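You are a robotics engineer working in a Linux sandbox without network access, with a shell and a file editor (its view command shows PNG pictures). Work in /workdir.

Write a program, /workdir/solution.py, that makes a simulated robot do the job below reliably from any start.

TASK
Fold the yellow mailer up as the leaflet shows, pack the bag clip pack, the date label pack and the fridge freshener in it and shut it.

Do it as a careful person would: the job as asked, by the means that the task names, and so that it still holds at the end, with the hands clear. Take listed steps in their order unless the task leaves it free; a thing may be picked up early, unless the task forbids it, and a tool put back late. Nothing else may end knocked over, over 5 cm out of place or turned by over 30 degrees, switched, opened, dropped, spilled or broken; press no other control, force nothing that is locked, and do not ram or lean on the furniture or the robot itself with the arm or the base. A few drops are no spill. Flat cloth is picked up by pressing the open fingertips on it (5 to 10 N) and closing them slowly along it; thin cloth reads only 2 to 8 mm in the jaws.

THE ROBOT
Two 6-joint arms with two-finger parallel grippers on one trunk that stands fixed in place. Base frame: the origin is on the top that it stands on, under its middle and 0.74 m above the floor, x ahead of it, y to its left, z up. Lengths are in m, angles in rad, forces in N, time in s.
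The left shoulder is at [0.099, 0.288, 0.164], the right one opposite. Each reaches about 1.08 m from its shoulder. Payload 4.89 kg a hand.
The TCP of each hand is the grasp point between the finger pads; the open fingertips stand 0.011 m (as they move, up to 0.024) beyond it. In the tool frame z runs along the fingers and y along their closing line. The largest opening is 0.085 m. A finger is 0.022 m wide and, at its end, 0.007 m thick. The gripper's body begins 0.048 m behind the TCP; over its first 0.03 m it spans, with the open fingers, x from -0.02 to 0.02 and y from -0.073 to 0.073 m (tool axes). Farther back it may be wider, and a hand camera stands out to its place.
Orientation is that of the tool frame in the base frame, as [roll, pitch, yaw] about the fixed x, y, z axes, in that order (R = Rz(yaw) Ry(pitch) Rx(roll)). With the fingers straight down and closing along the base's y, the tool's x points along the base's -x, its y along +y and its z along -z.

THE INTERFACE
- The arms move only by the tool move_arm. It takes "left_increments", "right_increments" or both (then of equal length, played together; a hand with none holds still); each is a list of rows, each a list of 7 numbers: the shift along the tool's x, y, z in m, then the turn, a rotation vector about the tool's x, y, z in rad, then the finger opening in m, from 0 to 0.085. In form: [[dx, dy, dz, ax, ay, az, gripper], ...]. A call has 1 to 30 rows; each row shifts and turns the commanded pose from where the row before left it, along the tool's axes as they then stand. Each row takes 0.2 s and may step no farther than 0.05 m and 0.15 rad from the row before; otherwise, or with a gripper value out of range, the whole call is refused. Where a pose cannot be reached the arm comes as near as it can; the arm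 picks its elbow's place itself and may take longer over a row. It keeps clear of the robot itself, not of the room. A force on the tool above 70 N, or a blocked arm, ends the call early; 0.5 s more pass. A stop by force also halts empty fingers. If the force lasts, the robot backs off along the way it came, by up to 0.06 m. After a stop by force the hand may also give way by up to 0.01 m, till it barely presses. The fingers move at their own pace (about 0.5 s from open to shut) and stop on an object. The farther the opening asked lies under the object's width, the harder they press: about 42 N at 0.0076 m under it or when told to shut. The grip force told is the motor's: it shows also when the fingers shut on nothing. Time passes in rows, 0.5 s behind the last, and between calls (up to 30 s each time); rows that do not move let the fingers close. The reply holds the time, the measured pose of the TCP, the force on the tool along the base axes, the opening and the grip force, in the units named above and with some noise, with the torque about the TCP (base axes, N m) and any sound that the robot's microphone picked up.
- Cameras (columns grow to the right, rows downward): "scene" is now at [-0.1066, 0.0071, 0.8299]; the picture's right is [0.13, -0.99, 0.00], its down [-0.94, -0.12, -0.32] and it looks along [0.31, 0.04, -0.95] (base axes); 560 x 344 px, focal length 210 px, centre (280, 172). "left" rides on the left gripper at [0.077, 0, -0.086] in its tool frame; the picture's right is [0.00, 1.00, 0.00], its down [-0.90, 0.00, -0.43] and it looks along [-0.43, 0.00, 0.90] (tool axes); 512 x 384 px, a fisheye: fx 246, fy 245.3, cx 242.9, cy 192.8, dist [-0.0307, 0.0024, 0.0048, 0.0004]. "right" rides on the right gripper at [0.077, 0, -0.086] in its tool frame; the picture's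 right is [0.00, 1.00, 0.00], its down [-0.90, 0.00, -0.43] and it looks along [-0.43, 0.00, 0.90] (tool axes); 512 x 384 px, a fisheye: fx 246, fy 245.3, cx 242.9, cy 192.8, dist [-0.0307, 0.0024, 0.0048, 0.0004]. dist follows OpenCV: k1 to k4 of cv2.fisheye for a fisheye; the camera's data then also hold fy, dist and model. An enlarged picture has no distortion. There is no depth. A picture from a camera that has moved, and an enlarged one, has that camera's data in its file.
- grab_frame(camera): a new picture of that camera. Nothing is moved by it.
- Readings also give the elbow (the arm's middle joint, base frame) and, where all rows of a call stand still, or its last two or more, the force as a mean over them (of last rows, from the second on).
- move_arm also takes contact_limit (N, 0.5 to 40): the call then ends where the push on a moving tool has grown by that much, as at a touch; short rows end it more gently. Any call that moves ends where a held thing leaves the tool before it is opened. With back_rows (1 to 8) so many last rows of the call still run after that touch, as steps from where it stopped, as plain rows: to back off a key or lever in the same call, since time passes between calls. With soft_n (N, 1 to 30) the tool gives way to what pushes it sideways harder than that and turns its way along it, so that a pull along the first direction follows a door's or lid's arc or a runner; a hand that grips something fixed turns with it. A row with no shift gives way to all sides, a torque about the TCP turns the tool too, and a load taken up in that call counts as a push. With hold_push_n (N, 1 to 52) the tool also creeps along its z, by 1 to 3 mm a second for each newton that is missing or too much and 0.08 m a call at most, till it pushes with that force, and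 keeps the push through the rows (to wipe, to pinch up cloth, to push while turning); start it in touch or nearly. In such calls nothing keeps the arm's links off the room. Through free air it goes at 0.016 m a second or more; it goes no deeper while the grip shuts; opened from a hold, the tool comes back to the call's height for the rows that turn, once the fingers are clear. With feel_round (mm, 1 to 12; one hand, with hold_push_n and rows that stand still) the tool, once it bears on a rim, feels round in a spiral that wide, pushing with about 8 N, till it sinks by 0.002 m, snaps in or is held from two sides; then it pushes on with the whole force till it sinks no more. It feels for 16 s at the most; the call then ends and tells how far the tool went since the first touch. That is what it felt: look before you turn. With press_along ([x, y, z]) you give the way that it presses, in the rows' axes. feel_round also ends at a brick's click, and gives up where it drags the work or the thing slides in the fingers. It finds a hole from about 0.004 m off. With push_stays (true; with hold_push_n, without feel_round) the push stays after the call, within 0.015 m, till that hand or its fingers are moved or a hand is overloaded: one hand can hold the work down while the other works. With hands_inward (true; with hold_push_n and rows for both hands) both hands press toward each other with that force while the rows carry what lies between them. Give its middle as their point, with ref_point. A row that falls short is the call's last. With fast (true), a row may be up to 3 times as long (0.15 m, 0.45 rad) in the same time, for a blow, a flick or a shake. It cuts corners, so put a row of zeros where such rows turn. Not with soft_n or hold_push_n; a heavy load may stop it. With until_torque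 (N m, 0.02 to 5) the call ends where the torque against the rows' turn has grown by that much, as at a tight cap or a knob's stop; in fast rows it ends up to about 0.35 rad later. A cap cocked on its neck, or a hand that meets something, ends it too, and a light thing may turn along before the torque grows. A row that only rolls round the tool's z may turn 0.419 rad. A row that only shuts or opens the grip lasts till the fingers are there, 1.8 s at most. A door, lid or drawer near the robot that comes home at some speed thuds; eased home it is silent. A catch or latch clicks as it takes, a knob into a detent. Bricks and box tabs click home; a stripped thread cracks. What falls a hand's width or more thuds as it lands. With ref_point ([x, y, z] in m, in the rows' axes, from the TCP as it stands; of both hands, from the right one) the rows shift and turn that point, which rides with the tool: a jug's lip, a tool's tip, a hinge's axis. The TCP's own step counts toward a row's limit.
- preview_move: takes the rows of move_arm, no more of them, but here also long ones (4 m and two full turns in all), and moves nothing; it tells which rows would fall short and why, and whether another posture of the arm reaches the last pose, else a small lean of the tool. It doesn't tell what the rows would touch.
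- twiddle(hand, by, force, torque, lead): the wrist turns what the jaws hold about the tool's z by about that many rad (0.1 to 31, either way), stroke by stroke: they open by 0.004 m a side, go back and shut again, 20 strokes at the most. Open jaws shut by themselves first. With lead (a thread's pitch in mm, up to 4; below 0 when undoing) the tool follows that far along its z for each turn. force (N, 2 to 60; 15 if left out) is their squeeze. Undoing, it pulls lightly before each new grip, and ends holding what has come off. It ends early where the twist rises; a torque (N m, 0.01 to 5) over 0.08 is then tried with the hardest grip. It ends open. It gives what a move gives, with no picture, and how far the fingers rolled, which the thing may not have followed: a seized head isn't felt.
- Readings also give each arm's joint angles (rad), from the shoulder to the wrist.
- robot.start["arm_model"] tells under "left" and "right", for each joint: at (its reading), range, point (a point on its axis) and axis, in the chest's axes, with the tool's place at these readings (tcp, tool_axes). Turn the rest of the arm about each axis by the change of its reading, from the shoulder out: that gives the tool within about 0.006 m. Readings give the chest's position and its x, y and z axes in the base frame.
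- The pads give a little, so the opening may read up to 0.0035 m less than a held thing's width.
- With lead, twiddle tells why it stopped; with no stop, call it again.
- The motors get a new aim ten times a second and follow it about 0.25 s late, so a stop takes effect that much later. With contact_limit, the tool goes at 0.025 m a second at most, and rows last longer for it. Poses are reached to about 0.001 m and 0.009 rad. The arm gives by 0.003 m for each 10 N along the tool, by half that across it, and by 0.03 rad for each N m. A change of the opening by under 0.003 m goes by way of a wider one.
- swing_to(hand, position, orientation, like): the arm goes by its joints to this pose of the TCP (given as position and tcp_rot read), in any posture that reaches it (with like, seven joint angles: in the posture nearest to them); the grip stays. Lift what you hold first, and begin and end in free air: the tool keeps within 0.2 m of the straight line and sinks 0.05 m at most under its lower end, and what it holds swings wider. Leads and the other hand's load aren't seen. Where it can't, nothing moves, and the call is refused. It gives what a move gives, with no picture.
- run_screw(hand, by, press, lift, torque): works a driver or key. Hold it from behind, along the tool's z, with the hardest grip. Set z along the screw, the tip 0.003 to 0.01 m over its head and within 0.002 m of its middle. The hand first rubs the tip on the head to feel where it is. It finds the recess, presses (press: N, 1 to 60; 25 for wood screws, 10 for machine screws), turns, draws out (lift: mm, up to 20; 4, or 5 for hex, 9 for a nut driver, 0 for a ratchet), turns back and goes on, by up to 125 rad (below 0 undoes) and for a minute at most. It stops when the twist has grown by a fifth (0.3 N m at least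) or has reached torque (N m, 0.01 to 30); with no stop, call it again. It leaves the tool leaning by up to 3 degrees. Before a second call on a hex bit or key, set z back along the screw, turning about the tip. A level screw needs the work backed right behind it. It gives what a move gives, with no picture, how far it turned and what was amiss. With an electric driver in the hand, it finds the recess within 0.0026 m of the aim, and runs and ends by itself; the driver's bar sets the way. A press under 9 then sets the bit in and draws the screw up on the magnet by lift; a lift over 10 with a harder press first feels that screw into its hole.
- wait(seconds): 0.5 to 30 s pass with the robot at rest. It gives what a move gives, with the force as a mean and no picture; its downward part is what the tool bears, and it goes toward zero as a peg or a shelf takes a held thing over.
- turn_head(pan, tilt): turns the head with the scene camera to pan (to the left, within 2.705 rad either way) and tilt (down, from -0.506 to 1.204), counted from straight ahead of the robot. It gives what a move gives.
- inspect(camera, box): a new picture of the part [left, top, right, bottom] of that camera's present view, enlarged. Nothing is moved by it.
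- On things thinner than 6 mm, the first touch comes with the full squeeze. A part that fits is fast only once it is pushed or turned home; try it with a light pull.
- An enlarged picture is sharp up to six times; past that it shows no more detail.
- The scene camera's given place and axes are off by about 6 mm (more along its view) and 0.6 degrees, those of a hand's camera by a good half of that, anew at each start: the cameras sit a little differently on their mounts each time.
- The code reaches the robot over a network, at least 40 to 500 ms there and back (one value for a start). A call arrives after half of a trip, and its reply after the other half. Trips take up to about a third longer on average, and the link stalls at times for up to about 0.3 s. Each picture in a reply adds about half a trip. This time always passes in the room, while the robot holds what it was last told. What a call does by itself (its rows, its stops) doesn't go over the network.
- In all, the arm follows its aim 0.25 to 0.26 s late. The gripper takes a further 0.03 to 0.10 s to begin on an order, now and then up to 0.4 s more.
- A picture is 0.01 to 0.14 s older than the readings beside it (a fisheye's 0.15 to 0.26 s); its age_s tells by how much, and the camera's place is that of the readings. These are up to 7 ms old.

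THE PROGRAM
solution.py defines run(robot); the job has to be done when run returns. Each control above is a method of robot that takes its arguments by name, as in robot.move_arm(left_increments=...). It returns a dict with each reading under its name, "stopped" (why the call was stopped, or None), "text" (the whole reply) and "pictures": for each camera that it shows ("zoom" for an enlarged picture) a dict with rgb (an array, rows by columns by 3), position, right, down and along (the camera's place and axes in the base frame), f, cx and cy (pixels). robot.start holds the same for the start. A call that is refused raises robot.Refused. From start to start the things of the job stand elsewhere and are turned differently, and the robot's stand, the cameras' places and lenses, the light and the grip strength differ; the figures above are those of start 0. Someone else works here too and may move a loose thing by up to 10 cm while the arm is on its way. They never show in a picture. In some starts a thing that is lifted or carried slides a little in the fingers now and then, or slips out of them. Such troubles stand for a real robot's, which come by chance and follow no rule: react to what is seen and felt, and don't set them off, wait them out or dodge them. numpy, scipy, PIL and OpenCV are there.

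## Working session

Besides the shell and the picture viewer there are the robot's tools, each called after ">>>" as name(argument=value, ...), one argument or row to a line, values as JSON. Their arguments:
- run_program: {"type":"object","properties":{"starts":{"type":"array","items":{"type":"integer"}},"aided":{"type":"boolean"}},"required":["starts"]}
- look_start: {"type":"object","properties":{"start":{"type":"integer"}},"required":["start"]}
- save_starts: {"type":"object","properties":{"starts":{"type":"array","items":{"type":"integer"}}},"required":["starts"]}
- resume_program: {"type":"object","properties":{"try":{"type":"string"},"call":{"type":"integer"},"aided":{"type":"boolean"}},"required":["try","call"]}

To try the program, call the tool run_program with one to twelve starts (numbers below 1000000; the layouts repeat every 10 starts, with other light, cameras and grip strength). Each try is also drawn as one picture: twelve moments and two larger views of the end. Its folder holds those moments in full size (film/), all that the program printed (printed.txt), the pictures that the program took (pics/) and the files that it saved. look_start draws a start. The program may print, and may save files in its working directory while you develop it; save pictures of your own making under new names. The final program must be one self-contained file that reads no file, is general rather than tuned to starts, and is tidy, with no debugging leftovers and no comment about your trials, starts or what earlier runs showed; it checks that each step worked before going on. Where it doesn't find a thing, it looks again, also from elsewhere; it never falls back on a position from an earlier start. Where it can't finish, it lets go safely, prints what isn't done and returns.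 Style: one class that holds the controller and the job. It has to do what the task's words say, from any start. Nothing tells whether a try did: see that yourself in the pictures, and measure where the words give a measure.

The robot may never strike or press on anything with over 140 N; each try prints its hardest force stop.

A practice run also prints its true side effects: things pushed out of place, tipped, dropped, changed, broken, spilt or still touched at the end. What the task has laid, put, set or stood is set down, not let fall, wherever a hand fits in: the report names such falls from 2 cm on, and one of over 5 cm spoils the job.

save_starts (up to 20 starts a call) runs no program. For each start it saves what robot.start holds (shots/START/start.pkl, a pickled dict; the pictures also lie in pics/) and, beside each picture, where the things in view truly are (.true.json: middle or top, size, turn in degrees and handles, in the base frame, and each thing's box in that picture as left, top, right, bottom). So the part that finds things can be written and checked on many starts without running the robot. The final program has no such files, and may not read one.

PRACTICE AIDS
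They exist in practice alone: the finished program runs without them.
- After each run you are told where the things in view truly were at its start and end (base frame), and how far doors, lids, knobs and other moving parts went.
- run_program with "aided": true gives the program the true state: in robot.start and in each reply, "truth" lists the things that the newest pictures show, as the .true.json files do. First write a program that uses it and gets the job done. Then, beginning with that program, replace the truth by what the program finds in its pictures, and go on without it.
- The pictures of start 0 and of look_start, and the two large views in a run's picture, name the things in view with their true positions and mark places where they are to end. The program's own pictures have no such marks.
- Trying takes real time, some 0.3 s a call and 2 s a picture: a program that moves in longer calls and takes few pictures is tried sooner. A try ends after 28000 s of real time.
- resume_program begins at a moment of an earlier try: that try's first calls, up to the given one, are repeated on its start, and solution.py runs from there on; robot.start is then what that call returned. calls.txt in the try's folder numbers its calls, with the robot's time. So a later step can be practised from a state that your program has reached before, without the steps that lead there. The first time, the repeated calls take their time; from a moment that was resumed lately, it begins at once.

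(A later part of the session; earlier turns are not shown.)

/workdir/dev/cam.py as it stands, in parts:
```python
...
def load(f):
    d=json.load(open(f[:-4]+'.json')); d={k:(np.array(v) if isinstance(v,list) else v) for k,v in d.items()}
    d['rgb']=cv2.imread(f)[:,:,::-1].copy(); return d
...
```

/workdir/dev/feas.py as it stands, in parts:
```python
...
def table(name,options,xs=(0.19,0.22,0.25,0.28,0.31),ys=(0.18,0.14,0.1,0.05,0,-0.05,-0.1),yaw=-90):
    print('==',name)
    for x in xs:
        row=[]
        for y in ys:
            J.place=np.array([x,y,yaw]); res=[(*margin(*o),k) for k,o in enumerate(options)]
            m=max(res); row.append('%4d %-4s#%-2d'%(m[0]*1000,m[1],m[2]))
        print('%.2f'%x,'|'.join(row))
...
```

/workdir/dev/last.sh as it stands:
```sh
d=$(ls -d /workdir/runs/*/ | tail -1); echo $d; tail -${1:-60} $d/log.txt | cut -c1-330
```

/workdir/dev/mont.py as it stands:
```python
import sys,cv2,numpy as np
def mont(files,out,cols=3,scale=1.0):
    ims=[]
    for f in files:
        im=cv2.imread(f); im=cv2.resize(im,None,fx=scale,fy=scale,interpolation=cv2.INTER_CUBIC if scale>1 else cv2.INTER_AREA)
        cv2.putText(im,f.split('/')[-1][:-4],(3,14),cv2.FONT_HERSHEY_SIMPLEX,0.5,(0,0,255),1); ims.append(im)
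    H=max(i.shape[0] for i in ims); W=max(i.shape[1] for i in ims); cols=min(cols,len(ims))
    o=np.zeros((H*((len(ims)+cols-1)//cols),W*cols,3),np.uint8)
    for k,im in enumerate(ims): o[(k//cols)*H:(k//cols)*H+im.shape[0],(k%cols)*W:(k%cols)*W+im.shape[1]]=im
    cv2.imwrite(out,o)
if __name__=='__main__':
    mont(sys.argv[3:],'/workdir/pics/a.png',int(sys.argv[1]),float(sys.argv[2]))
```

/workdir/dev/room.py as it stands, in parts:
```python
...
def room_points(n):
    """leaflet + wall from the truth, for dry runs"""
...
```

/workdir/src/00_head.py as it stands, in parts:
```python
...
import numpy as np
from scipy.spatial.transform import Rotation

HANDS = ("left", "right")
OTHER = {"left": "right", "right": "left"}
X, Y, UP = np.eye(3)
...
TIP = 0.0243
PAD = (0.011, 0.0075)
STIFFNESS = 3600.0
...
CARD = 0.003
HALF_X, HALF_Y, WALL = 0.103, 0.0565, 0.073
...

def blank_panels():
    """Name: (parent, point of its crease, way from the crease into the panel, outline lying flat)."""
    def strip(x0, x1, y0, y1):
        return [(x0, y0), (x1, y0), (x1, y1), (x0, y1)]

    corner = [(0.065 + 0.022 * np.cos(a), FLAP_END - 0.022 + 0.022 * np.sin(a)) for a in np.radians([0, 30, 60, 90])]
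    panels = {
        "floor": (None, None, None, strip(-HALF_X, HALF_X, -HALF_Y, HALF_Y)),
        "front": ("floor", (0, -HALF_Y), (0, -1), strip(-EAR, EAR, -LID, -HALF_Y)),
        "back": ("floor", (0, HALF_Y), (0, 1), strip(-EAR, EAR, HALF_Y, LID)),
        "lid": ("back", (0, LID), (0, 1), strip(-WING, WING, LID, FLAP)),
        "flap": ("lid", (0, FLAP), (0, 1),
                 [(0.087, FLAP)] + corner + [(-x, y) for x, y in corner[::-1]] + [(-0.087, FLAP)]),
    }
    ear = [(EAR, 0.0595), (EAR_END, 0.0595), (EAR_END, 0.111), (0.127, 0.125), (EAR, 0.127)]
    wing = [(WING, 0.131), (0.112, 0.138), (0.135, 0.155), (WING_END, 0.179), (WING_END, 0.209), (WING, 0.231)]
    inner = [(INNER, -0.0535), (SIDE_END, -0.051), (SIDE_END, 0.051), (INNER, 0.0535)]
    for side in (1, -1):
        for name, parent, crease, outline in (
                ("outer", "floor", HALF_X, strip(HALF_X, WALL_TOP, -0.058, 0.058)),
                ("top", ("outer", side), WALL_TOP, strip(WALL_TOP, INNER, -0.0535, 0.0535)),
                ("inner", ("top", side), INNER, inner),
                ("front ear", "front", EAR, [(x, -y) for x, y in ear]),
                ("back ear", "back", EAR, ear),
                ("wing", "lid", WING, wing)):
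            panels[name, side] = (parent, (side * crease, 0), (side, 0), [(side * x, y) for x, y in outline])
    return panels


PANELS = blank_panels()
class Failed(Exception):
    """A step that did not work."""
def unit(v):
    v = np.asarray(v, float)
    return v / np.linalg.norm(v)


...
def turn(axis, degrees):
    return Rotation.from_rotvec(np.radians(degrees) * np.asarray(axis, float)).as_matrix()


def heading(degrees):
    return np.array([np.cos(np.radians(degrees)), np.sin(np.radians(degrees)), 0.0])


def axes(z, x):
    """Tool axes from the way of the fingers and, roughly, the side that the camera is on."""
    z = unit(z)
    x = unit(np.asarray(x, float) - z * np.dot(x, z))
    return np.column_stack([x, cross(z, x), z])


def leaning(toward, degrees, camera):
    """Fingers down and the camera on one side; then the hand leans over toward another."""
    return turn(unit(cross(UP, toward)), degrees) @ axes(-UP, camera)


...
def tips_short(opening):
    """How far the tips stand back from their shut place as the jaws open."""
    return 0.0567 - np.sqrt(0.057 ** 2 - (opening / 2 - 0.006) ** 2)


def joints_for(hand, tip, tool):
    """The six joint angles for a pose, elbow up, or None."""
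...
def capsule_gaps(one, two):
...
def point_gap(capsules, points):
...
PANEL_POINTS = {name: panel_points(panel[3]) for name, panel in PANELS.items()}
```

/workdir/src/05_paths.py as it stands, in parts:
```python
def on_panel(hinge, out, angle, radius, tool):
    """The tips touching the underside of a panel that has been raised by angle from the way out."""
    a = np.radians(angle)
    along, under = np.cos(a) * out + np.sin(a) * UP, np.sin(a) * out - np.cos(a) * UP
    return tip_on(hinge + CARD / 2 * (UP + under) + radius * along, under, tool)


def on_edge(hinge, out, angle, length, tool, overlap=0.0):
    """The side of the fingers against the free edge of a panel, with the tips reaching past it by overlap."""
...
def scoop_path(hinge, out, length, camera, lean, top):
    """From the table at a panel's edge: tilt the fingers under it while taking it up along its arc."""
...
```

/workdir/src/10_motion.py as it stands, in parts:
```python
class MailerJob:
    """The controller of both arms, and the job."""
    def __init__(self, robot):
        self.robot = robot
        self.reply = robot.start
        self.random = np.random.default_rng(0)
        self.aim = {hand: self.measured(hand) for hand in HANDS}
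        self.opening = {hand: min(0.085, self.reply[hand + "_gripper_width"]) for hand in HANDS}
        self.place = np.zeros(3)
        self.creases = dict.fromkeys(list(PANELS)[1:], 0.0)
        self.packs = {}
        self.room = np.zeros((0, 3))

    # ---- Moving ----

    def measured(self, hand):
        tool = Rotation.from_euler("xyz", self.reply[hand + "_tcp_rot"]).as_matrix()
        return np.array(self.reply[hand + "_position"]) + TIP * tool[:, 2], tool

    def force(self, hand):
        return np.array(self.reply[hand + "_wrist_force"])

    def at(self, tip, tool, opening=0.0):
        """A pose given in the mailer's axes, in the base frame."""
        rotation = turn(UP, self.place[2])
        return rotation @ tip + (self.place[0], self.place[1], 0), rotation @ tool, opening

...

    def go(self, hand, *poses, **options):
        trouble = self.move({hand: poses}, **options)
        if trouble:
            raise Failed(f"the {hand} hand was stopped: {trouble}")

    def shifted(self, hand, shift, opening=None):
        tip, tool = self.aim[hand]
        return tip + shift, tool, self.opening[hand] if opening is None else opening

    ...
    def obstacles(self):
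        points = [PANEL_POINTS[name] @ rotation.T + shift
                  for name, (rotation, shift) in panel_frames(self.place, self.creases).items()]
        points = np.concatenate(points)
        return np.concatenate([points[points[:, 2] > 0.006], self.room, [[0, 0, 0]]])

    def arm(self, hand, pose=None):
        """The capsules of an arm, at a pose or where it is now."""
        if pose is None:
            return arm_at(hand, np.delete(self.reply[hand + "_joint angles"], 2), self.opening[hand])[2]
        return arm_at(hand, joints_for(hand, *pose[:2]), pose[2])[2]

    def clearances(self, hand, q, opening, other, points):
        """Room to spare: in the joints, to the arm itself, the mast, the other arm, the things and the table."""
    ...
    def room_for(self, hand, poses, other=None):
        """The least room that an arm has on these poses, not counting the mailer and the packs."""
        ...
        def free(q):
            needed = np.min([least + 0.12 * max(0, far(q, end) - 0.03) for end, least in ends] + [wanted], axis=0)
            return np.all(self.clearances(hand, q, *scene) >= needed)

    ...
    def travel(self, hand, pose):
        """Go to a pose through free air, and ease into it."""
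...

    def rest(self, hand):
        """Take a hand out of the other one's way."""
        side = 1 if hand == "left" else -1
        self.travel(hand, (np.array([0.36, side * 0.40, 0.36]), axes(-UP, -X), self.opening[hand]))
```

```bash
cd /workdir
python3 - <<'E'
s=open('/workdir/src/00_head.py').read()
s=s.replace('''

def blank_panels''','''
# The packs: length, width and height.
PACKS = {"date label pack": (0.085, 0.050, 0.016), "fridge freshener": (0.075, 0.045, 0.017),
         "bag clip pack": (0.100, 0.045, 0.018)}

# Places (x, y, turn) of the mailer at which both arms can do the steps, with its lid away from the robot.
FOR_WALLS, FOR_EARS, FOR_SIDE = np.array([(0.19, 0.18, -90), (0.28, 0.155, -90), (0.28, 0.09, -90)])


def blank_panels''',1)
s+='''FLAT = dict.fromkeys(list(PANELS)[1:], 0.0)
FLAT_POINTS = np.concatenate(list(PANEL_POINTS.values()))


def placed(points, place):
    return points @ turn(UP, place[2]).T + (place[0], place[1], 0)


def nearest(one, two):
    """The least distance, seen from above, between two sets of points."""
    return cKDTree(two[:, :2]).query(one[:, :2])[0].min() if len(two) else 1.0


def pack_points(name, place):
    length, width, height = PACKS[name]
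    grid = np.meshgrid(np.linspace(-length, length, 6) / 2, np.linspace(-width, width, 3) / 2, [height])
    return placed(np.reshape(grid, (3, -1)).T, place)


def route_between(*places):
    """Places of the mailer in small steps from one to the next."""
    legs = [np.linspace(a, b, int(np.abs((b - a) / (0.012, 0.012, 4)).max()) + 1, endpoint=False)
            for a, b in zip(places, places[1:])]
    return np.concatenate(legs + [places[-1:]])
'''
s=s.replace('from scipy.spatial.transform','from scipy.spatial import cKDTree\nfrom scipy.spatial.transform')
open('/workdir/src/00_head.py','w').write(s)
s=open('/workdir/src/10_motion.py').read()
s=s.replace('dict.fromkeys(list(PANELS)[1:], 0.0)','dict(FLAT)')
s=s.replace('''        self.room = np.zeros((0, 3))
''','''        self.room = np.zeros((0, 3))
        self.table = None
''')
s=s.replace('''        points = np.concatenate(points)
''','''        points = np.concatenate(points + [pack_points(*pack) for pack in self.packs.items()])
''')
open('/workdir/src/10_motion.py','w').write(s)
E
cat > src/20_packs.py <<'E'

    # ---- Taking up and setting down a pack ----

    @staticmethod
    def grasp_pose(name, place, style, base=0.0):
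        """The hand round a pack that lies at this place and height. style: camera's end, lean along and across."""
        end, along, across = style
        tool = turn(UP, place[2]) @ turn(X, across) @ leaning(X, along, end * X)
        width = PACKS[name][1]
        low = 0.003 + PAD[0] * abs(np.sin(np.radians(along))) + width / 2 * abs(np.sin(np.radians(across)))
        return np.array([place[0], place[1], base + low]) + tips_short(width) * tool[:, 2], tool, width + 0.022

    @staticmethod
    def backed(pose, distance):
        return pose[0] - distance * pose[1][:, 2], pose[1], pose[2]

    def rest_poses(self, hand):
        """Where a hand can wait; the first is the usual one."""
        side = 1 if hand == "left" else -1
        spots = ((0.36, 0.40, 0.38), (0.20, 0.78, 0.45), (-0.05, 0.80, 0.45), (0.35, 0.05, 0.42), (0.10, 0.10, 0.42))
        return [(np.array([x, side * y, z]), axes(-UP, unit((0.06 - x, side * (0.42 - y), 0))), self.opening[hand])
                for x, y, z in spots]

    def room_at(self, hand, poses):
        """The room on these poses with the other hand waiting at the best place, and that place."""
        best = (-1.0, None)
        for wait in self.rest_poses(OTHER[hand]):
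            room = self.room_for(hand, poses, self.arm(OTHER[hand], wait))
            if room > best[0]:
                best = (room, wait)
            if room > 0.012:
                break
        return best

    def grasp_room(self, hand, name, place, style):
        pose = self.grasp_pose(name, place, style)
        others = [pack_points(*pack) for pack in self.packs.items() if pack[0] != name]
        room, wait = self.room_at(hand, [pose, self.backed(pose, 0.06)])
        if others and room > -1:
            room = min(room, point_gap(self.arm(hand, pose), np.concatenate(others)))
        return room, wait

    def holds(self, hand, name):
        return abs(self.reply[hand + "_gripper_width"] + 0.001 - PACKS[name][1]) < 0.005

    def take(self, hand, name, style):
        """Pick a pack up from the table. Returns whether the hand has it."""
        place = self.packs[name]
        self.make_way(hand, self.grasp_room(hand, name, place, style)[1])
        self.travel(hand, self.backed(self.grasp_pose(name, place, style), 0.06))
        if not self.look_at_pack(hand, name) or np.abs((self.packs[name] - place) / (0.02, 0.02, 20)).max() > 1:
            return False
        pose = self.grasp_pose(name, self.packs[name], style)
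        self.go(hand, self.backed(pose, 0.035), self.backed(pose, 0.024), step=0.02)
        if self.move({hand: [pose]}, contact_limit=8) and self.measured(hand)[0][2] > pose[0][2] + 0.005:
            self.go(hand, self.backed(pose, 0.06))
            return False
        self.go(hand, self.shifted(hand, 0, PACKS[name][1] - 0.008))
        if self.holds(hand, name):
            self.move({hand: [self.shifted(hand, 0.045 * UP)]}, step=0.015)
        if self.holds(hand, name):
            del self.packs[name]
            return True
        self.go(hand, self.shifted(hand, 0, pose[2]))
        self.go(hand, self.backed(pose, 0.06))
        return False

    def set_down(self, hand, name, pose, spread):
        """Lower the pack in the hand till it lies at this pose, let go and draw back."""
        tip, tool, squeeze = pose[0], pose[1], self.opening[hand]
        self.move({hand: [(tip + 0.010 * UP, tool, squeeze)] * 2}, step=0.015)
        if self.holds(hand, name):
            self.move({hand: [(tip - 0.008 * UP, tool, squeeze)]}, step=0.003, contact_limit=4)
        done = self.holds(hand, name) and abs(self.measured(hand)[0][2] - tip[2]) < 0.0075
        self.go(hand, self.shifted(hand, 0, PACKS[name][1] + spread))
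        self.go(hand, self.backed(self.shifted(hand, 0), 0.06), step=0.02)
        return done

    def parking(self, name, keep_free):
        """The best hand, grasp and free spot on the table for putting a pack aside."""
        place, (near, far, right, left) = self.packs[name], self.table
        taken = np.concatenate([pack_points(*pack) for pack in self.packs.items() if pack[0] != name] + [self.room])
        spots = [np.array([x, y, 0]) for x in np.arange(near + 0.06, far - 0.06, 0.03) for y in np.arange(right + 0.08, left - 0.08, 0.03)]
        spots = [spot for spot in spots if nearest(spot[None], keep_free) > 0.08 and nearest(spot[None], taken) > 0.10]
        spots.sort(key=lambda spot: np.linalg.norm(spot[:2] - place[:2]) + abs(spot[1]))
        grasps = []
        for hand in HANDS:
            for style in [(end, along, 0) for end in (1, -1) for along in (0, 15, -15, 30, -30, 45, -45)]:
                room = self.grasp_room(hand, name, place, style)[0]
                if room > -0.005:
                    grasps.append((min(room, 0.02) - 0.0002 * abs(style[1]), hand, style))
        for _, hand, style in sorted(grasps, reverse=True):
            for spot in spots:
                for angle in range(0, 360, 45):
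                    goal = spot + (0, 0, angle)
                    if all(self.room_for(hand, [self.grasp_pose(name, goal, way)], self.arm(OTHER[hand], self.rest_poses(OTHER[hand])[0])) > 0.012
                           for way in (style, (style[0], 0, 0))):
                        return hand, style, goal
        raise Failed(f"there is no way to put the {name} aside")

    def put_aside(self, keep_free):
        """Move the packs that lie where the blank has to go."""
        for _ in range(9):
            in_the_way = [name for name, place in self.packs.items() if nearest(pack_points(name, place), keep_free) < 0.015]
            if not in_the_way:
                return
            name = in_the_way[0]
            hand, style, goal = self.parking(name, keep_free)
            if self.take(hand, name, style):
                pose = self.grasp_pose(name, goal, style)
                if self.carry(hand, name, pose[0] + 0.045 * UP, pose[1]) and self.set_down(hand, name, pose, 0.022):
                    self.packs[name] = goal
                    continue
            self.find_packs()
        raise Failed("the packs could not be put out of the blank's way")

    def carry(self, hand, name, tip, tool):
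        """Take the pack in the hand to a pose. Returns whether the hand still has it."""
        try:
            self.travel(hand, (tip, tool, self.opening[hand]))
        except Failed:
            if self.holds(hand, name):
                raise
        return self.holds(hand, name)

    # ---- Sliding the flat blank ----

    def blank_route(self):
        """A way for the blank to the place for its first folds that keeps clear of the fixed things."""
        ways = []
        for laps in (-360, 0, 360):
            goal = FOR_WALLS + (0, 0, laps)
            for middle in (None, (0.21, 0.06), (0.21, -0.02), (0.21, 0.12)):
                between = [] if middle is None else [np.array([*middle, self.place[2]]), np.array([*middle, goal[2]])]
                route = route_between(self.place, *between, goal)
                swept = np.concatenate([placed(FLAT_POINTS, place) for place in route[1::2]])
                low = self.room[self.room[:, 2] < 0.03]
                cost = len(route) + 3000 * max(0, 0.03 - nearest(low, swept) if len(low) else 0)
                cost += 15 * sum(nearest(pack_points(*pack), swept) < 0.015 for pack in self.packs.items())
                ways.append((cost, route))
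        return min(ways, key=lambda way: way[0])[1]

    def stroke(self, route):
        """Two spots on the blank, and the hands' poses that take it as far as possible along its route."""
        outlines = [np.float32(panel[3]) for panel in PANELS.values()]
        near, far = self.table[:2]
        best = (-1, None)
        for angle in range(20, 161, 10):
            for radius, middle in ((0.14, 0), (0.11, 0), (0.17, 0), (0.11, 0.07), (0.11, 0.15)):
                spots = [middle * Y + side * radius * heading(angle - route[0][2]) for side in (1, -1)]
                if any(max(cv2.pointPolygonTest(outline, tuple(spot[:2] + off), False) for outline in outlines) < 0
                       for spot in spots for off in 0.015 * np.array([(1, 1), (1, -1), (-1, 1), (-1, -1)])):
                    continue
                paths = {hand: [(placed(spot, place), axes(-UP, -X), 0.0) for place in route] for hand, spot in zip(HANDS, spots)}
                count, least = 0, 0.02
                for index in [*range(0, len(route) - 1, 2), len(route) - 1]:
                    left, right = paths["left"][index], paths["right"][index]
                    if any(joints_for(hand, *paths[hand][index][:2]) is None or not near + 0.02 < paths[hand][index][0][0] < far - 0.02
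                           for hand in HANDS):
                        break
                    room = min(self.room_for("left", [left], self.arm("right", right)), self.room_for("right", [right], self.arm("left", left)))
                    if room < 0.004:
                        break
                    count, least = index + 1, min(least, room)
                if count + 50 * least + 10 * radius > best[0] and count > 1:
                    best = (count + 50 * least + 10 * radius, {hand: path[:count] for hand, path in paths.items()})
        if best[1] is None:
            raise Failed("the hands find no hold on the blank to slide it")
        return best[1]

    def slide_blank(self):
        """With a fingertip of each hand pressed on it, slide and turn the blank to the place for its first folds."""
        for _ in range(9):
            off = self.place - FOR_WALLS
            if np.hypot(*off[:2]) < 0.006 and abs((off[2] + 180) % 360 - 180) < 2.5:
                return
            route = self.blank_route()
            self.put_aside(np.concatenate([placed(FLAT_POINTS, place) for place in
                                           (*route[::2], *route_between(FOR_WALLS, FOR_EARS, FOR_SIDE, FOR_SIDE * (1, -1.6, 1))[::3])]))
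            paths = self.stroke(route)

            def level(pose, height):
                return pose[0] + height * UP, pose[1], 0.0

            self.approach({hand: level(paths[hand][0], 0.035) for hand in HANDS})
            self.go_both({hand: [level(paths[hand][0], z) for z in (0.015, 0.006, 0.002, -0.001, -0.0025)] for hand in HANDS})
            self.move({hand: [level(pose, -0.0025) for pose in paths[hand] + paths[hand][-1:]] for hand in HANDS})
            self.go_both({hand: [self.shifted(hand, 0.01 * UP), self.shifted(hand, 0.06 * UP)] for hand in HANDS})
            self.place = route[len(paths["left"]) - 1].copy()
            self.locate()
        raise Failed("the blank could not be slid to where both hands reach it")
E
python3 - <<'E'
s=open('/workdir/src/10_motion.py').read()
i=s.index('    def rest(self')
s=s[:i]+'''    def make_way(self, hand, wait=None):
        """Send the other hand to where it waits."""
        wait = wait or self.rest_poses(OTHER[hand])[0]
        if np.linalg.norm(wait[0] - self.aim[OTHER[hand]][0]) > 0.02:
            if capsule_gaps(self.arm(OTHER[hand], wait), self.arm(hand)).min() < 0.03:
                self.travel(hand, self.rest_poses(hand)[0])
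            self.travel(OTHER[hand], wait)

    def approach(self, poses):
        """Bring both hands to their poses, the one first whose place is free."""
        def gap(hand):
            return capsule_gaps(self.arm(hand, poses[hand]), self.arm(OTHER[hand])).min()

        first = max(HANDS, key=gap)
        if gap(first) < 0.03:
            self.make_way(first)
        for hand in (first, OTHER[first]):
            self.travel(hand, poses[hand])
'''
s=s.replace('''    def go(self, hand, *poses, **options):
        trouble = self.move({hand: poses}, **options)
        if trouble:
            raise Failed(f"the {hand} hand was stopped: {trouble}")
''','''    def go_both(self, paths, **options):
        trouble = self.move(paths, **options)
        if trouble:
            raise Failed(f"a move was stopped: {trouble}")

    def go(self, hand, *poses, **options):
        self.go_both({hand: poses}, **options)
''')
open('/workdir/src/10_motion.py','w').write(s)
E
cat > src/30_fold.py <<'E'

    # ---- Holding the mailer down ----

    def on_top(self, point, tool):
        """The shut tips resting on a level face at this point of the mailer."""
        return self.at(point + UP * sum(half * abs(tool[2, i]) for i, half in enumerate(PAD)), tool)

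    def press(self, hand, pose, newtons=26):
        """From just above it, press the tips on a spot."""
        tip, tool, opening = pose
        self.go(hand, *[(tip + height * UP, tool, opening) for height in (0.012, 0.004, 0.0, -0.6 * newtons / STIFFNESS)])
        for _ in range(3):
            missing = newtons - self.force(hand)[2]
            if missing < 0.25 * newtons:
                return
            self.go(hand, self.shifted(hand, -UP * missing / STIFFNESS * 0.9))
        raise Failed(f"the {hand} hand finds nothing to press on")

    def release(self, hand, rise=0.03):
        self.go(hand, self.shifted(hand, 0.008 * UP), self.shifted(hand, rise * UP))

    def best_path(self, hand, options, other):
        """Of several ways to do a step, given in the mailer's axes, the one with the most room."""
        paths = [[self.at(*pose) for pose in path] for path in options]
        return max(paths, key=lambda path: self.room_for(hand, path[::3] + path[-1:], self.arm(OTHER[hand], other)))

    def hold_and_approach(self, holder, hold, start):
        """Press the mailer down with one hand, with the other one ready to begin."""
        self.approach({holder: (hold[0] + 0.03 * UP, *hold[1:]), OTHER[holder]: start})
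        self.press(holder, hold)

    def follow(self, hand, path, **options):
        self.go(hand, *[self.at(*pose) for pose in path], **options)

    def meet_edge(self, hand, pose, out, newtons):
        """Set the tips on the table beside an edge and press them against it. Returns how far off the edge was."""
        tip, tool, _ = pose
        out = turn(UP, self.place[2]) @ out
        beside = np.array([tip[0], tip[1], 0]) + 0.005 * out
        self.go(hand, (beside + 0.012 * UP, tool, 0.0), (beside + 0.004 * UP, tool, 0.0))
        self.move({hand: [(beside - 0.007 * UP, tool, 0.0)]}, contact_limit=3, step=0.002)
        down = self.shifted(hand, -0.001 * UP)
        self.go(hand, down)
        inward = (self.aim[hand][1].T @ -out).tolist()
        self.go(hand, *[down] * 6, hold_push_n=newtons, press_along=inward)
        off = self.aim[hand][0] - tip
        return (off @ out) * out + (down[0][2] + 0.001) * UP, inward

    # ---- Front and back walls ----

    def scoop_front(self):
        hinge = np.array([0.06, -HALF_Y, 0])
        hold = self.on_top(np.array([0.06, 0.03, CARD]), leaning(unit(X + Y), 25, unit(X + Y)))
        path = scoop_path(hinge, -Y, WALL, -Y, 30, 45)
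        first = self.at(*path[0])
        self.hold_and_approach("right", hold, self.at(path[0][0] + (0, -0.005, 0.035), path[0][1]))
        off, inward = self.meet_edge("left", first, -Y, 9)
        self.note("met", off)
        poses = [self.at(*pose) for pose in path]
        self.go("left", *[(tip + off - 0.0022 * UP * (index < 6) * (1 - index / 6), tool, 0.0) for index, (tip, tool, _) in enumerate(poses)])
        self.check("scooped")
        tool = path[-1][1]
        self.follow("left", [(on_edge(hinge, -Y, angle, WALL, tool, overlap), tool) for angle, overlap in
                             ((35, 0.004), (25, 0.013), (35, 0.013), (45, 0.013), (55, 0.013))] +
                    [(on_panel(hinge, -Y, angle, 0.06, tool), tool) for angle in (65, 72, 72)], step=0.006)
        self.check("raised")
        self.follow("left", [(on_edge(hinge, -Y, 30, WALL + 0.012, tool, 0.01), tool)], step=0.01)
        self.go("left", self.shifted("left", 0.06 * UP))
        self.release("right")
        self.creases["front"] = 36
E
cat > dev/dbg.py <<'E'


import os, pickle, copy, sys, time
np.set_printoptions(precision=4, suppress=True, linewidth=200)
LOG = open('log.txt', 'w')
def log(*a): print(*a, file=LOG, flush=True)
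START = int(os.path.basename(os.getcwd()).split('start')[-1].split('_')[0]) if 'start' in os.getcwd() else int(os.environ.get('START', 5))
TABLES = {0:(-.33,.39,-.62,.72),1:(-.38,.34,-.58,.77),2:(-.33,.39,-.63,.72),3:(-.33,.39,-.63,.72),4:(-.33,.39,-.63,.72),9:(-.38,.34,-.67,.68),
          5:(-.10,.61,-.72,.62),6:(-.10,.62,-.82,.53),7:(-.14,.58,-.87,.48),8:(-.10,.62,-.82,.53)}
def crease_key(n):
    w = n.split()[2:]
    s = {'right': 1, 'left': -1}.get(w[0])
    if s is None: return {'front wall': 'front', 'back wall': 'back', 'lid': 'lid', 'tuck flap': 'flap'}.get(' '.join(w))
    return ({'outer wall': 'outer', 'wall top': 'top', 'inner wall': 'inner', 'front ear': 'front ear', 'back ear': 'back ear', 'lid wing': 'wing'}[' '.join(w[1:])], s)
def short(k): return k if isinstance(k, str) else ('R' if k[1] > 0 else 'L') + ''.join(x[0] for x in k[0].split()) + ('' if ' ' in k[0] else k[0][1:3])
class Dev(MailerJob):
    KEEP = 'aim opening place creases packs room table'.split()
    verbose = True
    def __init__(s, robot):
        super().__init__(robot); s.S = {}; s.n = 0
    def truth_room(s):
        sys.path.insert(0, '/workdir/dev'); from room import room_points
        s.room = room_points(START); s.table = TABLES[START % 10]
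    def resume(s, run):
        S = pickle.load(open('/workdir/runs/%s/state.pkl' % run, 'rb')); k = min(S, key=lambda t: abs(t - s.reply['clock']))
        log('resumed', k, s.reply['clock']); s.__dict__.update(S[k])
    def save(s):
        s.S[s.reply['clock']] = copy.deepcopy({k: v for k, v in s.__dict__.items() if k not in ('robot', 'reply', 'S', 'n', 'random', 'pictures', 'verbose')})
        pickle.dump(s.S, open('state.pkl', 'wb'))
    def mark(s, name):
        s.save(); log('#### MARK', name, 'clock', s.reply['clock'])
    def loc(s, p): return turn(UP, -s.place[2]) @ (p - (s.place[0], s.place[1], 0))
    def move(s, paths, step=0.045, **o):
        r = super().move(paths, step, **o)
        caller = [f for f in (sys._getframe(i).f_code.co_name for i in range(1, 5)) if f not in ('go', 'go_both', 'follow')][0]
        if s.verbose or r:
            for h, poses in paths.items():
                p, R = s.measured(h); M = turn(UP, -s.place[2])
                snd = [l for l in s.reply['text'].split('\n') if not l.startswith(('left', 'right', 'clock', 'chest', 'head', 'truth', 'stops so far', 'stopped'))]
                log('%.1f' % s.reply['clock'], caller, h[0], np.round(s.loc(p) * 1000).astype(int), 'e', np.round(M @ (p - poses[-1][0]) * 1000, 1), 'F', np.round(M @ s.force(h)).astype(int),
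                    'w%.0f' % (s.reply[h + '_gripper_width'] * 1000), (str(r)[:110] if r else ''), *[x[:120] for x in snd], *([s.reply['text'][:300]] if r == 'out of reach' else []))
        s.save()
        return r
    def note(s, *a): log('  note', *a)
    def truth(s, *cams):
        T = {}
        for c in cams:
            for t in s.robot.grab_frame(camera=c).get('truth', []): T[t['name']] = t
        return T
    def show(s, T, tag):
        o = []
        for n, t in T.items():
            if 'now' in t and abs(t['now']) > 1.4: o.append('%s=%.0f' % (short(crease_key(n)), t['now']))
            elif n == 'yellow mailer': o.insert(0, 'M%s/%s/t%s' % (np.round(s.loc(np.array(t['centre'])) * 1000), t['yaw'], t['tilt']))
        log('  TRUTH', tag, *o)
    def check(s, tag, *cams):
        T = s.truth(*(cams or ('left', 'right'))); s.show(T, tag); return T
    def locate(s, *a, **k):
        T = s.truth('left', 'right', 'scene'); s.show(T, 'locate')
        if 'yellow mailer' in T:
            yaws = [np.degrees(np.arctan2(t['axis'][1], t['axis'][0])) for n, t in T.items() if n == 'yellow mailer back wall']
            m = T['yellow mailer']; yaw = m['yaw']
            for n, sg in (('yellow mailer back wall', 1), ('yellow mailer front wall', -1)):
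                if n in T and abs(m['tilt']) < 1:
                    a = np.degrees(np.arctan2(sg * T[n]['axis'][1], sg * T[n]['axis'][0]))
                    if abs((a - yaw + 180) % 360 - 180) < 1: yaw = yaw + 0.5 * ((a - yaw + 180) % 360 - 180)
            s.place = np.array([m['centre'][0], m['centre'][1], yaw])
        else: log('  NO MAILER IN VIEW')
        for n, t in T.items():
            if 'now' in t: s.creases[crease_key(n)] = t['now']
        s.save()
    def find_packs(s):
        for n, t in s.truth('left', 'right', 'scene').items():
            if n in PACKS: s.packs[n] = np.array([*t['centre'][:2], t['yaw']])
    def look_at_pack(s, hand, name):
        t = s.truth(hand).get(name)
        if t: s.packs[name] = np.array([*t['centre'][:2], s.packs[name][2] + (t['yaw'] - s.packs[name][2] + 90) % 180 - 90])
        return True
    def seed(s):
        s.truth_room()
        L = {5: ((.193, -.019, -72.4), (.088, .272, -177), (.251, .233, -133), (.109, -.266, -61))}
        d = pickle.load(open('/workdir/dev/layouts.pkl', 'rb'))[START % 10]
        s.place = np.array(d['yellow mailer']); s.packs = {n: np.array(d[n]) for n in PACKS if n in d}
E
cat > dev/dry.py <<'E'
"""kinematic dry run: python3 dev/dry.py START"""
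import os,sys,pickle
os.environ['START']=sys.argv[1]; os.chdir('/tmp')
exec(open('/workdir/solution.py').read())
class Fake:
    def __init__(s):
        s.start=pickle.load(open('/workdir/shots/%d/start.pkl'%(START%10),'rb')); s.now=dict(s.start); s.job=None; s.calls=0
    def move_arm(s,**k):
        n=dict(s.now); n['stopped']=None; n['text']=''; s.calls+=1; worst=(9,)
        count=0
        for h in HANDS:
            rows=k.get(h+'_increments')
            if not rows: continue
            p=np.array(n[h+'_position']); R=Rotation.from_euler('xyz',n[h+'_tcp_rot']).as_matrix(); count=len(rows)
            for r in rows:
                assert np.linalg.norm(r[:3])<=0.05 and np.linalg.norm(r[3:6])<=0.15,r
                p=p+R@r[:3]; R=R@Rotation.from_rotvec(r[3:6]).as_matrix(); q=joints_for(h,p+TIP*R[:,2],R)
                assert q is not None
                if len([1 for x in HANDS if k.get(x+'_increments')])==1:
                    c=s.job.clearances(h,q,r[6],s.job.arm(OTHER[h]),np.concatenate([s.job.room,[[0,0,0]]]))[:5]
                    worst=min(worst,(round(c.min(),3),'lim self mast other room'.split()[c.argmin()],h))
            n[h+'_position']=p; n[h+'_tcp_rot']=Rotation.from_matrix(R).as_euler('xyz'); n[h+'_joint angles']=np.insert(q,2,0); n[h+'_gripper_width']=r[6]
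            n[h+'_wrist_force']=[0,0,0]
        if worst[0]<0.005: print('  tight',n['clock'],[sys._getframe(i).f_code.co_name for i in range(3,7)],worst)
        n['clock']=round(n['clock']+0.2*count+0.8,2); s.now=n; return n
    def grab_frame(s,**k): return {}
Dev.holds=lambda s,h,n: True
Dev.press=lambda s,h,pose,newtons=0: s.go(h,pose)
Dev.save=lambda s: None
Dev.locate=lambda s,*a,**k: None
_sd=MailerJob.set_down
Dev.set_down=lambda s,*a: _sd(s,*a) or True
_i=Dev.__init__
def init(s,robot): _i(s,robot); robot.job=s
Dev.__init__=init
F=Fake(); t=time.time()
try: run(F)
finally: print('clock',F.now['clock'],'calls',F.calls,'cpu %.1f'%(time.time()-t),F.job.place,{k[:4]:v for k,v in F.job.packs.items()})
E
cat > dev/mk.sh <<'E'
cd /workdir && cat src/*.py dev/dbg.py dev/t1.py > solution.py && python3 -c "import ast;ast.parse(open('solution.py').read())"
E
cat > dev/t1.py <<'E'


def run(robot):
    j = Dev(robot); j.seed(); j.verbose = False
    j.slide_blank(); j.mark('slid'); j.verbose = True
    j.scoop_front(); j.locate(); j.mark('front scooped')
E
python3 - <<'E'
import json,glob,pickle,numpy as np
from scipy.spatial.transform import Rotation
L={}
for n in range(10):
    L[n]={}
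    for f in glob.glob(f'/workdir/shots/{n}/pics/*.true.json'):
        d=json.load(open(f))
        for t in (d if isinstance(d,list) else d['things']):
            if 'centre' in t and 'yaw' in t: L[n][t['name']]=(*t['centre'][:2],t['yaw'])
    print(n,L[n])
pickle.dump(L,open('/workdir/dev/layouts.pkl','wb'))
E
sh dev/mk.sh; for n in 5 6 7 8; do echo START $n; python3 dev/dry.py $n 2>&1 | tail -8; done
```

```text
0 {'yellow mailer': (0.229, 0.067, 110.0), 'bag clip pack': (0.227, -0.279, 176.0), 'date label pack': (0.047, -0.17, 105.0)}
1 {'yellow mailer': (0.169, 0.082, 64.0), 'bag clip pack': (0.133, -0.245, 42.0), 'date label pack': (0.261, -0.181, 174.0), 'fridge freshener': (0.259, 0.446, -126.0)}
2 {'yellow mailer': (0.201, -0.021, 77.0), 'bag clip pack': (0.32, -0.263, 91.0), 'date label pack': (0.007, -0.228, 171.0), 'fridge freshener': (0.165, 0.285, -110.0)}
3 {'yellow mailer': (0.232, 0.069, 76.0), 'bag clip pack': (0.182, -0.338, -71.0), 'date label pack': (0.053, -0.198, -74.0), 'fridge freshener': (0.287, 0.451, 50.0)}
4 {'yellow mailer': (0.188, 0.16, 107.0), 'bag clip pack': (0.087, -0.101, 25.0), 'date label pack': (0.105, -0.245, -137.0), 'fridge freshener': (0.279, 0.497, 130.0)}
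5 {'yellow mailer': (0.193, -0.019, -72.0), 'bag clip pack': (0.088, 0.272, -177.0), 'date label pack': (0.251, 0.233, -133.0), 'fridge freshener': (0.109, -0.266, -61.0), 'mailer leaflet': (0.427, -0.448, -101.0)}
6 {'yellow mailer': (0.17, -0.064, -115.0), 'bag clip pack': (0.002, 0.188, -103.0), 'date label pack': (0.151, 0.232, -128.0), 'fridge freshener': (0.231, -0.327, -81.0), 'mailer leaflet': (0.469, -0.49, -102.0)}
7 {'yellow mailer': (0.038, -0.175, -93.0), 'bag clip pack': (0.198, 0.066, -108.0), 'date label pack': (0.177, 0.257, 135.0), 'fridge freshener': (-0.013, -0.657, -106.0), 'mailer leaflet': (0.343, -0.623, -104.0)}
8 {'yellow mailer': (0.179, -0.065, -111.0), 'bag clip pack': (0.041, 0.141, -61.0), 'date label pack': (0.154, 0.31, -151.0), 'fridge freshener': (0.196, -0.426, 176.0), 'mailer leaflet': (0.444, -0.553, -101.0)}
9 {'yellow mailer': (0.202, -0.008, 101.0), 'bag clip pack': (0.078, -0.279, 113.0), 'date label pack': (0.217, -0.343, 121.0), 'fridge freshener': (0.183, 0.369, 88.0)}
START 5
  tight 0.0 ['go_both', 'go', 'travel', 'make_way'] (np.float64(-0.015), 'room', 'left')
  tight 51.2 ['go_both', 'go', 'set_down', '<lambda>'] (np.float64(0.002), 'other', 'right')
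clock 115.4 calls 43 cpu 10.6 [  0.19   0.18 -90.  ] {'frid': array([  0.109,  -0.266, -61.   ]), 'date': array([ -0.01,  -0.1 , 225.  ]), 'bag ': array([0.44, 0.41, 0.  ])}
START 6
         ~~~^^^
  File "<string>", line 827, in run
  File "<string>", line 656, in slide_blank
  File "<string>", line 589, in put_aside
  File "<string>", line 598, in carry
  File "<string>", line 450, in travel
  File "<string>", line 401, in plan
Failed: the right hand cannot reach its place
START 7
  File "<string>", line 357, in go
  File "<string>", line 352, in go_both
  File "<string>", line 773, in move
  File "<string>", line 334, in move
  File "/workdir/dev/dry.py", line 18, in move_arm
    assert q is not None
           ^^^^^^^^^^^^^
AssertionError
START 8
         ~~~^^^
  File "<string>", line 827, in run
  File "<string>", line 656, in slide_blank
  File "<string>", line 587, in put_aside
  File "<string>", line 528, in take
  File "<string>", line 450, in travel
  File "<string>", line 446, in plan
Failed: there is no free way for the right hand
```

```bash
cd /workdir && python3 -c "
import pickle
for n in range(10):
    s=pickle.load(open(f'shots/{n}/start.pkl','rb')); print(n,s['left_position'],s['right_position'],s['head pan, tilt'])"
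```

```text
0 [0.6558, 0.4566, 0.3163] [0.5532, -0.0934, 0.2617] [0.131, 1.25]
1 [0.6558, 0.4492, 0.2762] [0.5583, -0.0553, 0.2584] [0.206, 1.051]
2 [0.5444, 0.1359, 0.2557] [0.5433, -0.418, 0.3124] [-0.01, 1.251]
3 [0.6313, 0.2702, 0.2515] [0.541, -0.1489, 0.2814] [0.176, 1.061]
4 [0.483, 0.5429, 0.3393] [0.5518, 0.1011, 0.2336] [0.113, 1.07]
5 [0.581, 0.3495, 0.3019] [0.556, -0.0749, 0.2516] [-0.358, 1.201]
6 [0.5195, 0.212, 0.3327] [0.4812, -0.2885, 0.2453] [0.089, 1.251]
7 [0.384, -0.0585, 0.2929] [0.3143, -0.7863, 0.267] [-0.548, 1.201]
8 [0.5449, 0.1332, 0.2646] [0.5855, -0.4621, 0.2618] [0.051, 1.251]
9 [0.5459, 0.1289, 0.3158] [0.3685, -0.6995, 0.2798] [-0.077, 1.232]
```

>>> run_program(
  starts=[5],
  aided=true,
)

```text
start 5: the program crashed; ended at 122 s after 64 calls; force stops 0; side effects: none; picture: runs/021_start5/film.png
truly, at the start (base frame, m): yellow mailer middle [0.193, -0.019, 0.002], turned -72.0 degrees; bag clip pack middle [0.088, 0.272, 0.009], turned -177.0 degrees; yellow mailer inside top [0.197, -0.018, 0.003], turned -72.0 degrees; date label pack middle [0.251, 0.233, 0.008], turned -133.0 degrees; fridge freshener middle [0.109, -0.266, 0.009], turned -61.0 degrees; yellow mailer right lid wing middle [0.405, -0.077, 0.002], turned to 0.0 degrees (shut 90.0, open 0.0); yellow mailer tuck flap middle [0.453, 0.063, 0.002], turned to -0.0 degrees (shut 90.0, open 0.0); yellow mailer lid middle [0.369, 0.037, 0.002], turned to -0.0 degrees (shut 90.0, open 0.0); yellow mailer right back ear middle [0.318, -0.111, 0.002], turned to 0.0 degrees (shut 90.0, open 0.0); yellow mailer back wall middle [0.282, 0.009, 0.002], turned to -0.0 degrees (shut 90.0, open 0.0); yellow mailer left lid wing middle [0.333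, 0.15, 0.002], turned to 0.0 degrees (shut 90.0, open 0.0); yellow mailer right wall top middle [0.248, -0.19, 0.002], turned to 0.0 degrees (shut 90.0, open 0.0); yellow mailer right outer wall middle [0.236, -0.152, 0.002], turned to -0.0 degrees (shut 90.0, open 0.0); yellow mailer right inner wall middle [0.26, -0.228, 0.002], turned to 0.0 degrees (shut 90.0, open 0.0); mailer leaflet middle [0.427, -0.448, 0.133], turned -101.0 degrees; yellow mailer left back ear middle [0.243, 0.128, 0.002], turned to 0.0 degrees (shut 90.0, open 0.0)
truly, at the end (base frame, m): yellow mailer middle [0.193, -0.019, 0.002], turned -72.0 degrees; bag clip pack middle [0.088, 0.272, 0.009], turned -177.0 degrees; yellow mailer inside top [0.197, -0.018, 0.003], turned -72.0 degrees; date label pack middle [-0.011, -0.101, 0.008], turned -135.0 degrees; yellow mailer left inner wall middle [0.127, 0.19, 0.002], turned to 0.0 degrees (shut 90.0, open 0.0); yellow mailer left wall top middle [0.139, 0.152, 0.002], turned to 0.0 degrees (shut 90.0, open 0.0); yellow mailer left outer wall middle [0.151, 0.114, 0.002], turned to -0.0 degrees (shut 90.0, open 0.0); yellow mailer left back ear middle [0.243, 0.128, 0.002], turned to 0.0 degrees (shut 90.0, open 0.0); yellow mailer left front ear middle [0.068, 0.073, 0.002], turned to -0.0 degrees (shut 90.0, open 0.0); yellow mailer left lid wing middle [0.333, 0.15, 0.002], turned to 0.0 degrees (shut 90.0, open 0.0); yellow mailer back wall middle [0.282, 0.009, 0.002], turned to -0.0 degrees (shut 90.0, open 0.0); yellow mailer front wall middle [0.105, -0.047, 0.002], turned to -0.0 degrees (shut 90.0, open 0.0); yellow mailer lid middle [0.369, 0.037, 0.002], turned to -0.0 degrees (shut 90.0, open 0.0); yellow mailer tuck flap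 middle [0.453, 0.063, 0.002], turned to -0.0 degrees (shut 90.0, open 0.0); yellow mailer right back ear middle [0.318, -0.111, 0.002], turned to 0.0 degrees (shut 90.0, open 0.0)
truly, parts that move: yellow mailer right lid wing turns from 90 (shut) to 0 (open) degrees: 0 at the start, 0 to 0 on the way, 0 at the end; yellow mailer tuck flap turns from 90 (shut) to 0 (open) degrees: -0 at the start, -0 to -0 on the way, -0 at the end; yellow mailer lid turns from 90 (shut) to 0 (open) degrees: -0 at the start, -0 to -0 on the way, -0 at the end; yellow mailer right back ear turns from 90 (shut) to 0 (open) degrees: 0 at the start, 0 to 0 on the way, 0 at the end; yellow mailer back wall turns from 90 (shut) to 0 (open) degrees: -0 at the start, -0 to -0 on the way, -0 at the end; yellow mailer left lid wing turns from 90 (shut) to 0 (open) degrees: 0 at the start, 0 to 0 on the way, 0 at the end; yellow mailer right wall top turns from 90 (shut) to 0 (open) degrees: 0 at the start, 0 to 0 on the way, 0 at the end; yellow mailer right outer wall turns from 90 (shut) to 0 (open) degrees: -0 at the start, -0 to -0 on the way, -0 at the end
Traceback (most recent call last):
  File "solution.py", line 827, in run
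    j.slide_blank(); j.mark('slid'); j.verbose = True
    ~~~~~~~~~~~~~^^
  File "solution.py", line 656, in slide_blank
    self.put_aside(np.concatenate([placed(FLAT_POINTS, place) for place in
    ~~~~~~~~~~~~~~^^^^^^^^^^^^^^^^^^^^^^^^^^^^^^^^^^^^^^^^^^^^^^^^^^^^^^^^
  File "solution.py", line 587, in put_aside
    if self.take(hand, name, style):
       ~~~~~~~~~^^^^^^^^^^^^^^^^^^^
  File "solution.py", line 532, in take
    self.go(hand, self.backed(pose, 0.035), self.backed(pose, 0.024), step=0.02)
    ~~~~~~~^^^^^^^^^^^^^^^^^^^^^^^^^^^^^^^^^^^^^^^^^^^^^^^^^^^^^^^^^^^^^^^^^^^^^
  File "solution.py", line 357, in go
    self.go_both({hand: poses}, **options)
    ~~~~~~~~~~~~^^^^^^^^^^^^^^^^^^^^^^^^^^
  File "solution.py", line 354, in go_both
    raise Failed(f"a move was stopped: {trouble}")
<run_path>.Failed: a move was stopped: out of reach
```

```bash
cd /workdir; sh dev/last.sh
```

```text
/workdir/runs/021_start5/
left_wrist_force: [0.2, 0.4, 0.4]
left_moment: [0.03, 0.01, 0.02]
left_gripper_width: 0.0853
left_grip_force: 0.0
left_joint angles: [-2.201, -0.229, 0.0, 1.438, 1.208, 1.567, -0.351]
left_elbow: [0.1218, 0.346,
62.7 move r [-306    1   28] e [ 3.8 12.2 21.2] F [0 0 0] w67 out of reach clock: 62.7
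left_position: [-0.0485, 0.7983, 0.4743]
left_tcp_rot: [-3.136, 0.0, -1.291]
left_wrist_force: [-0.2, -0.7, 0.6]
left_moment: [-0.02, 0.0, 0.01]
left_gripper_width: 0.0853
left_grip_force: 0.0
left_joint angles: [-2.201, -0.229, 0.0, 1.438, 1.208, 1.567, -0.351]
left_elbow: [0.1218, 0.34
74.9 move r [-307    0   29] e [ 2.6 11.1 22.5] F [0 0 0] w67 out of reach clock: 74.9
left_position: [-0.0485, 0.7983, 0.4743]
left_tcp_rot: [-3.136, 0.0, -1.291]
left_wrist_force: [0.7, 0.2, -1.0]
left_moment: [-0.02, 0.02, -0.02]
left_gripper_width: 0.0853
left_grip_force: 0.1
left_joint angles: [-2.201, -0.229, 0.0, 1.438, 1.208, 1.567, -0.351]
left_elbow: [0.1218, 0.3
87.1 move r [-307    3   29] e [ 2.8 13.7 22.2] F [ 1 -1 -1] w67 out of reach clock: 87.1
left_position: [-0.0485, 0.7983, 0.4743]
left_tcp_rot: [-3.136, 0.0, -1.291]
left_wrist_force: [-0.3, -0.1, 0.6]
left_moment: [-0.01, -0.02, -0.04]
left_gripper_width: 0.0853
left_grip_force: 0.0
left_joint angles: [-2.201, -0.229, 0.0, 1.438, 1.208, 1.567, -0.351]
left_elbow: [0.1218, 0
99.9 move r [-307    3   30] e [ 2.2 13.6 23.1] F [0 0 0] w67 out of reach clock: 99.9
left_position: [-0.0485, 0.7983, 0.4743]
left_tcp_rot: [-3.136, 0.0, -1.291]
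left_wrist_force: [0.6, -0.3, 0.5]
left_moment: [-0.01, 0.0, 0.01]
left_gripper_width: 0.0853
left_grip_force: 0.0
left_joint angles: [-2.201, -0.229, 0.0, 1.438, 1.208, 1.567, -0.351]
left_elbow: [0.1218, 0.346
111.2 move r [-305    2   29] e [ 4.2 13.2 22.5] F [0 0 0] w67 out of reach clock: 111.2
left_position: [-0.0485, 0.7983, 0.4743]
left_tcp_rot: [-3.136, 0.0, -1.291]
left_wrist_force: [0.0, 0.6, -0.1]
left_moment: [0.02, 0.0, -0.02]
left_gripper_width: 0.0853
left_grip_force: 0.1
left_joint angles: [-2.201, -0.229, 0.0, 1.438, 1.208, 1.567, -0.351]
left_elbow: [0.1218, 0.34
122.1 move r [-307    2   30] e [-0.6  1.8  3. ] F [1 1 0] w67 out of reach clock: 122.1
left_position: [-0.0485, 0.7983, 0.4743]
left_tcp_rot: [-3.136, 0.0, -1.291]
left_wrist_force: [-0.7, 0.3, 0.0]
left_moment: [-0.01, 0.03, -0.02]
left_gripper_width: 0.0853
left_grip_force: 0.1
left_joint angles: [-2.201, -0.229, 0.0, 1.438, 1.208, 1.567, -0.351]
left_elbow: [0.1218, 0.
```

```bash
cd /workdir && cat runs/021_start5/calls.txt | tail -22; ls runs/021_start5/film; python3 dev/mont.py 3 0.8 runs/021_start5/film/0[1-9]*
```

```text
43 88.6 s grab_frame
44 89.4 s grab_frame
45 89.9 s grab_frame
46 96.8 s move_arm
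47 97.2 s grab_frame
48 98.8 s move_arm
49 99.9 s move_arm
50 101.0 s move_arm
51 101.3 s grab_frame
52 101.9 s grab_frame
53 102.5 s grab_frame
54 108.1 s move_arm
55 108.5 s grab_frame
56 110.2 s move_arm
57 111.2 s move_arm
58 112.3 s move_arm
59 112.7 s grab_frame
60 113.3 s grab_frame
61 114.0 s grab_frame
62 120.0 s move_arm
63 120.4 s grab_frame
64 122.1 s move_arm
00_0s.png
01_16s.png
02_34s.png
03_53s.png
04_60s.png
05_65s.png
06_77s.png
07_84s.png
08_90s.png
09_103s.png
10_114s.png
11_122s.png
```

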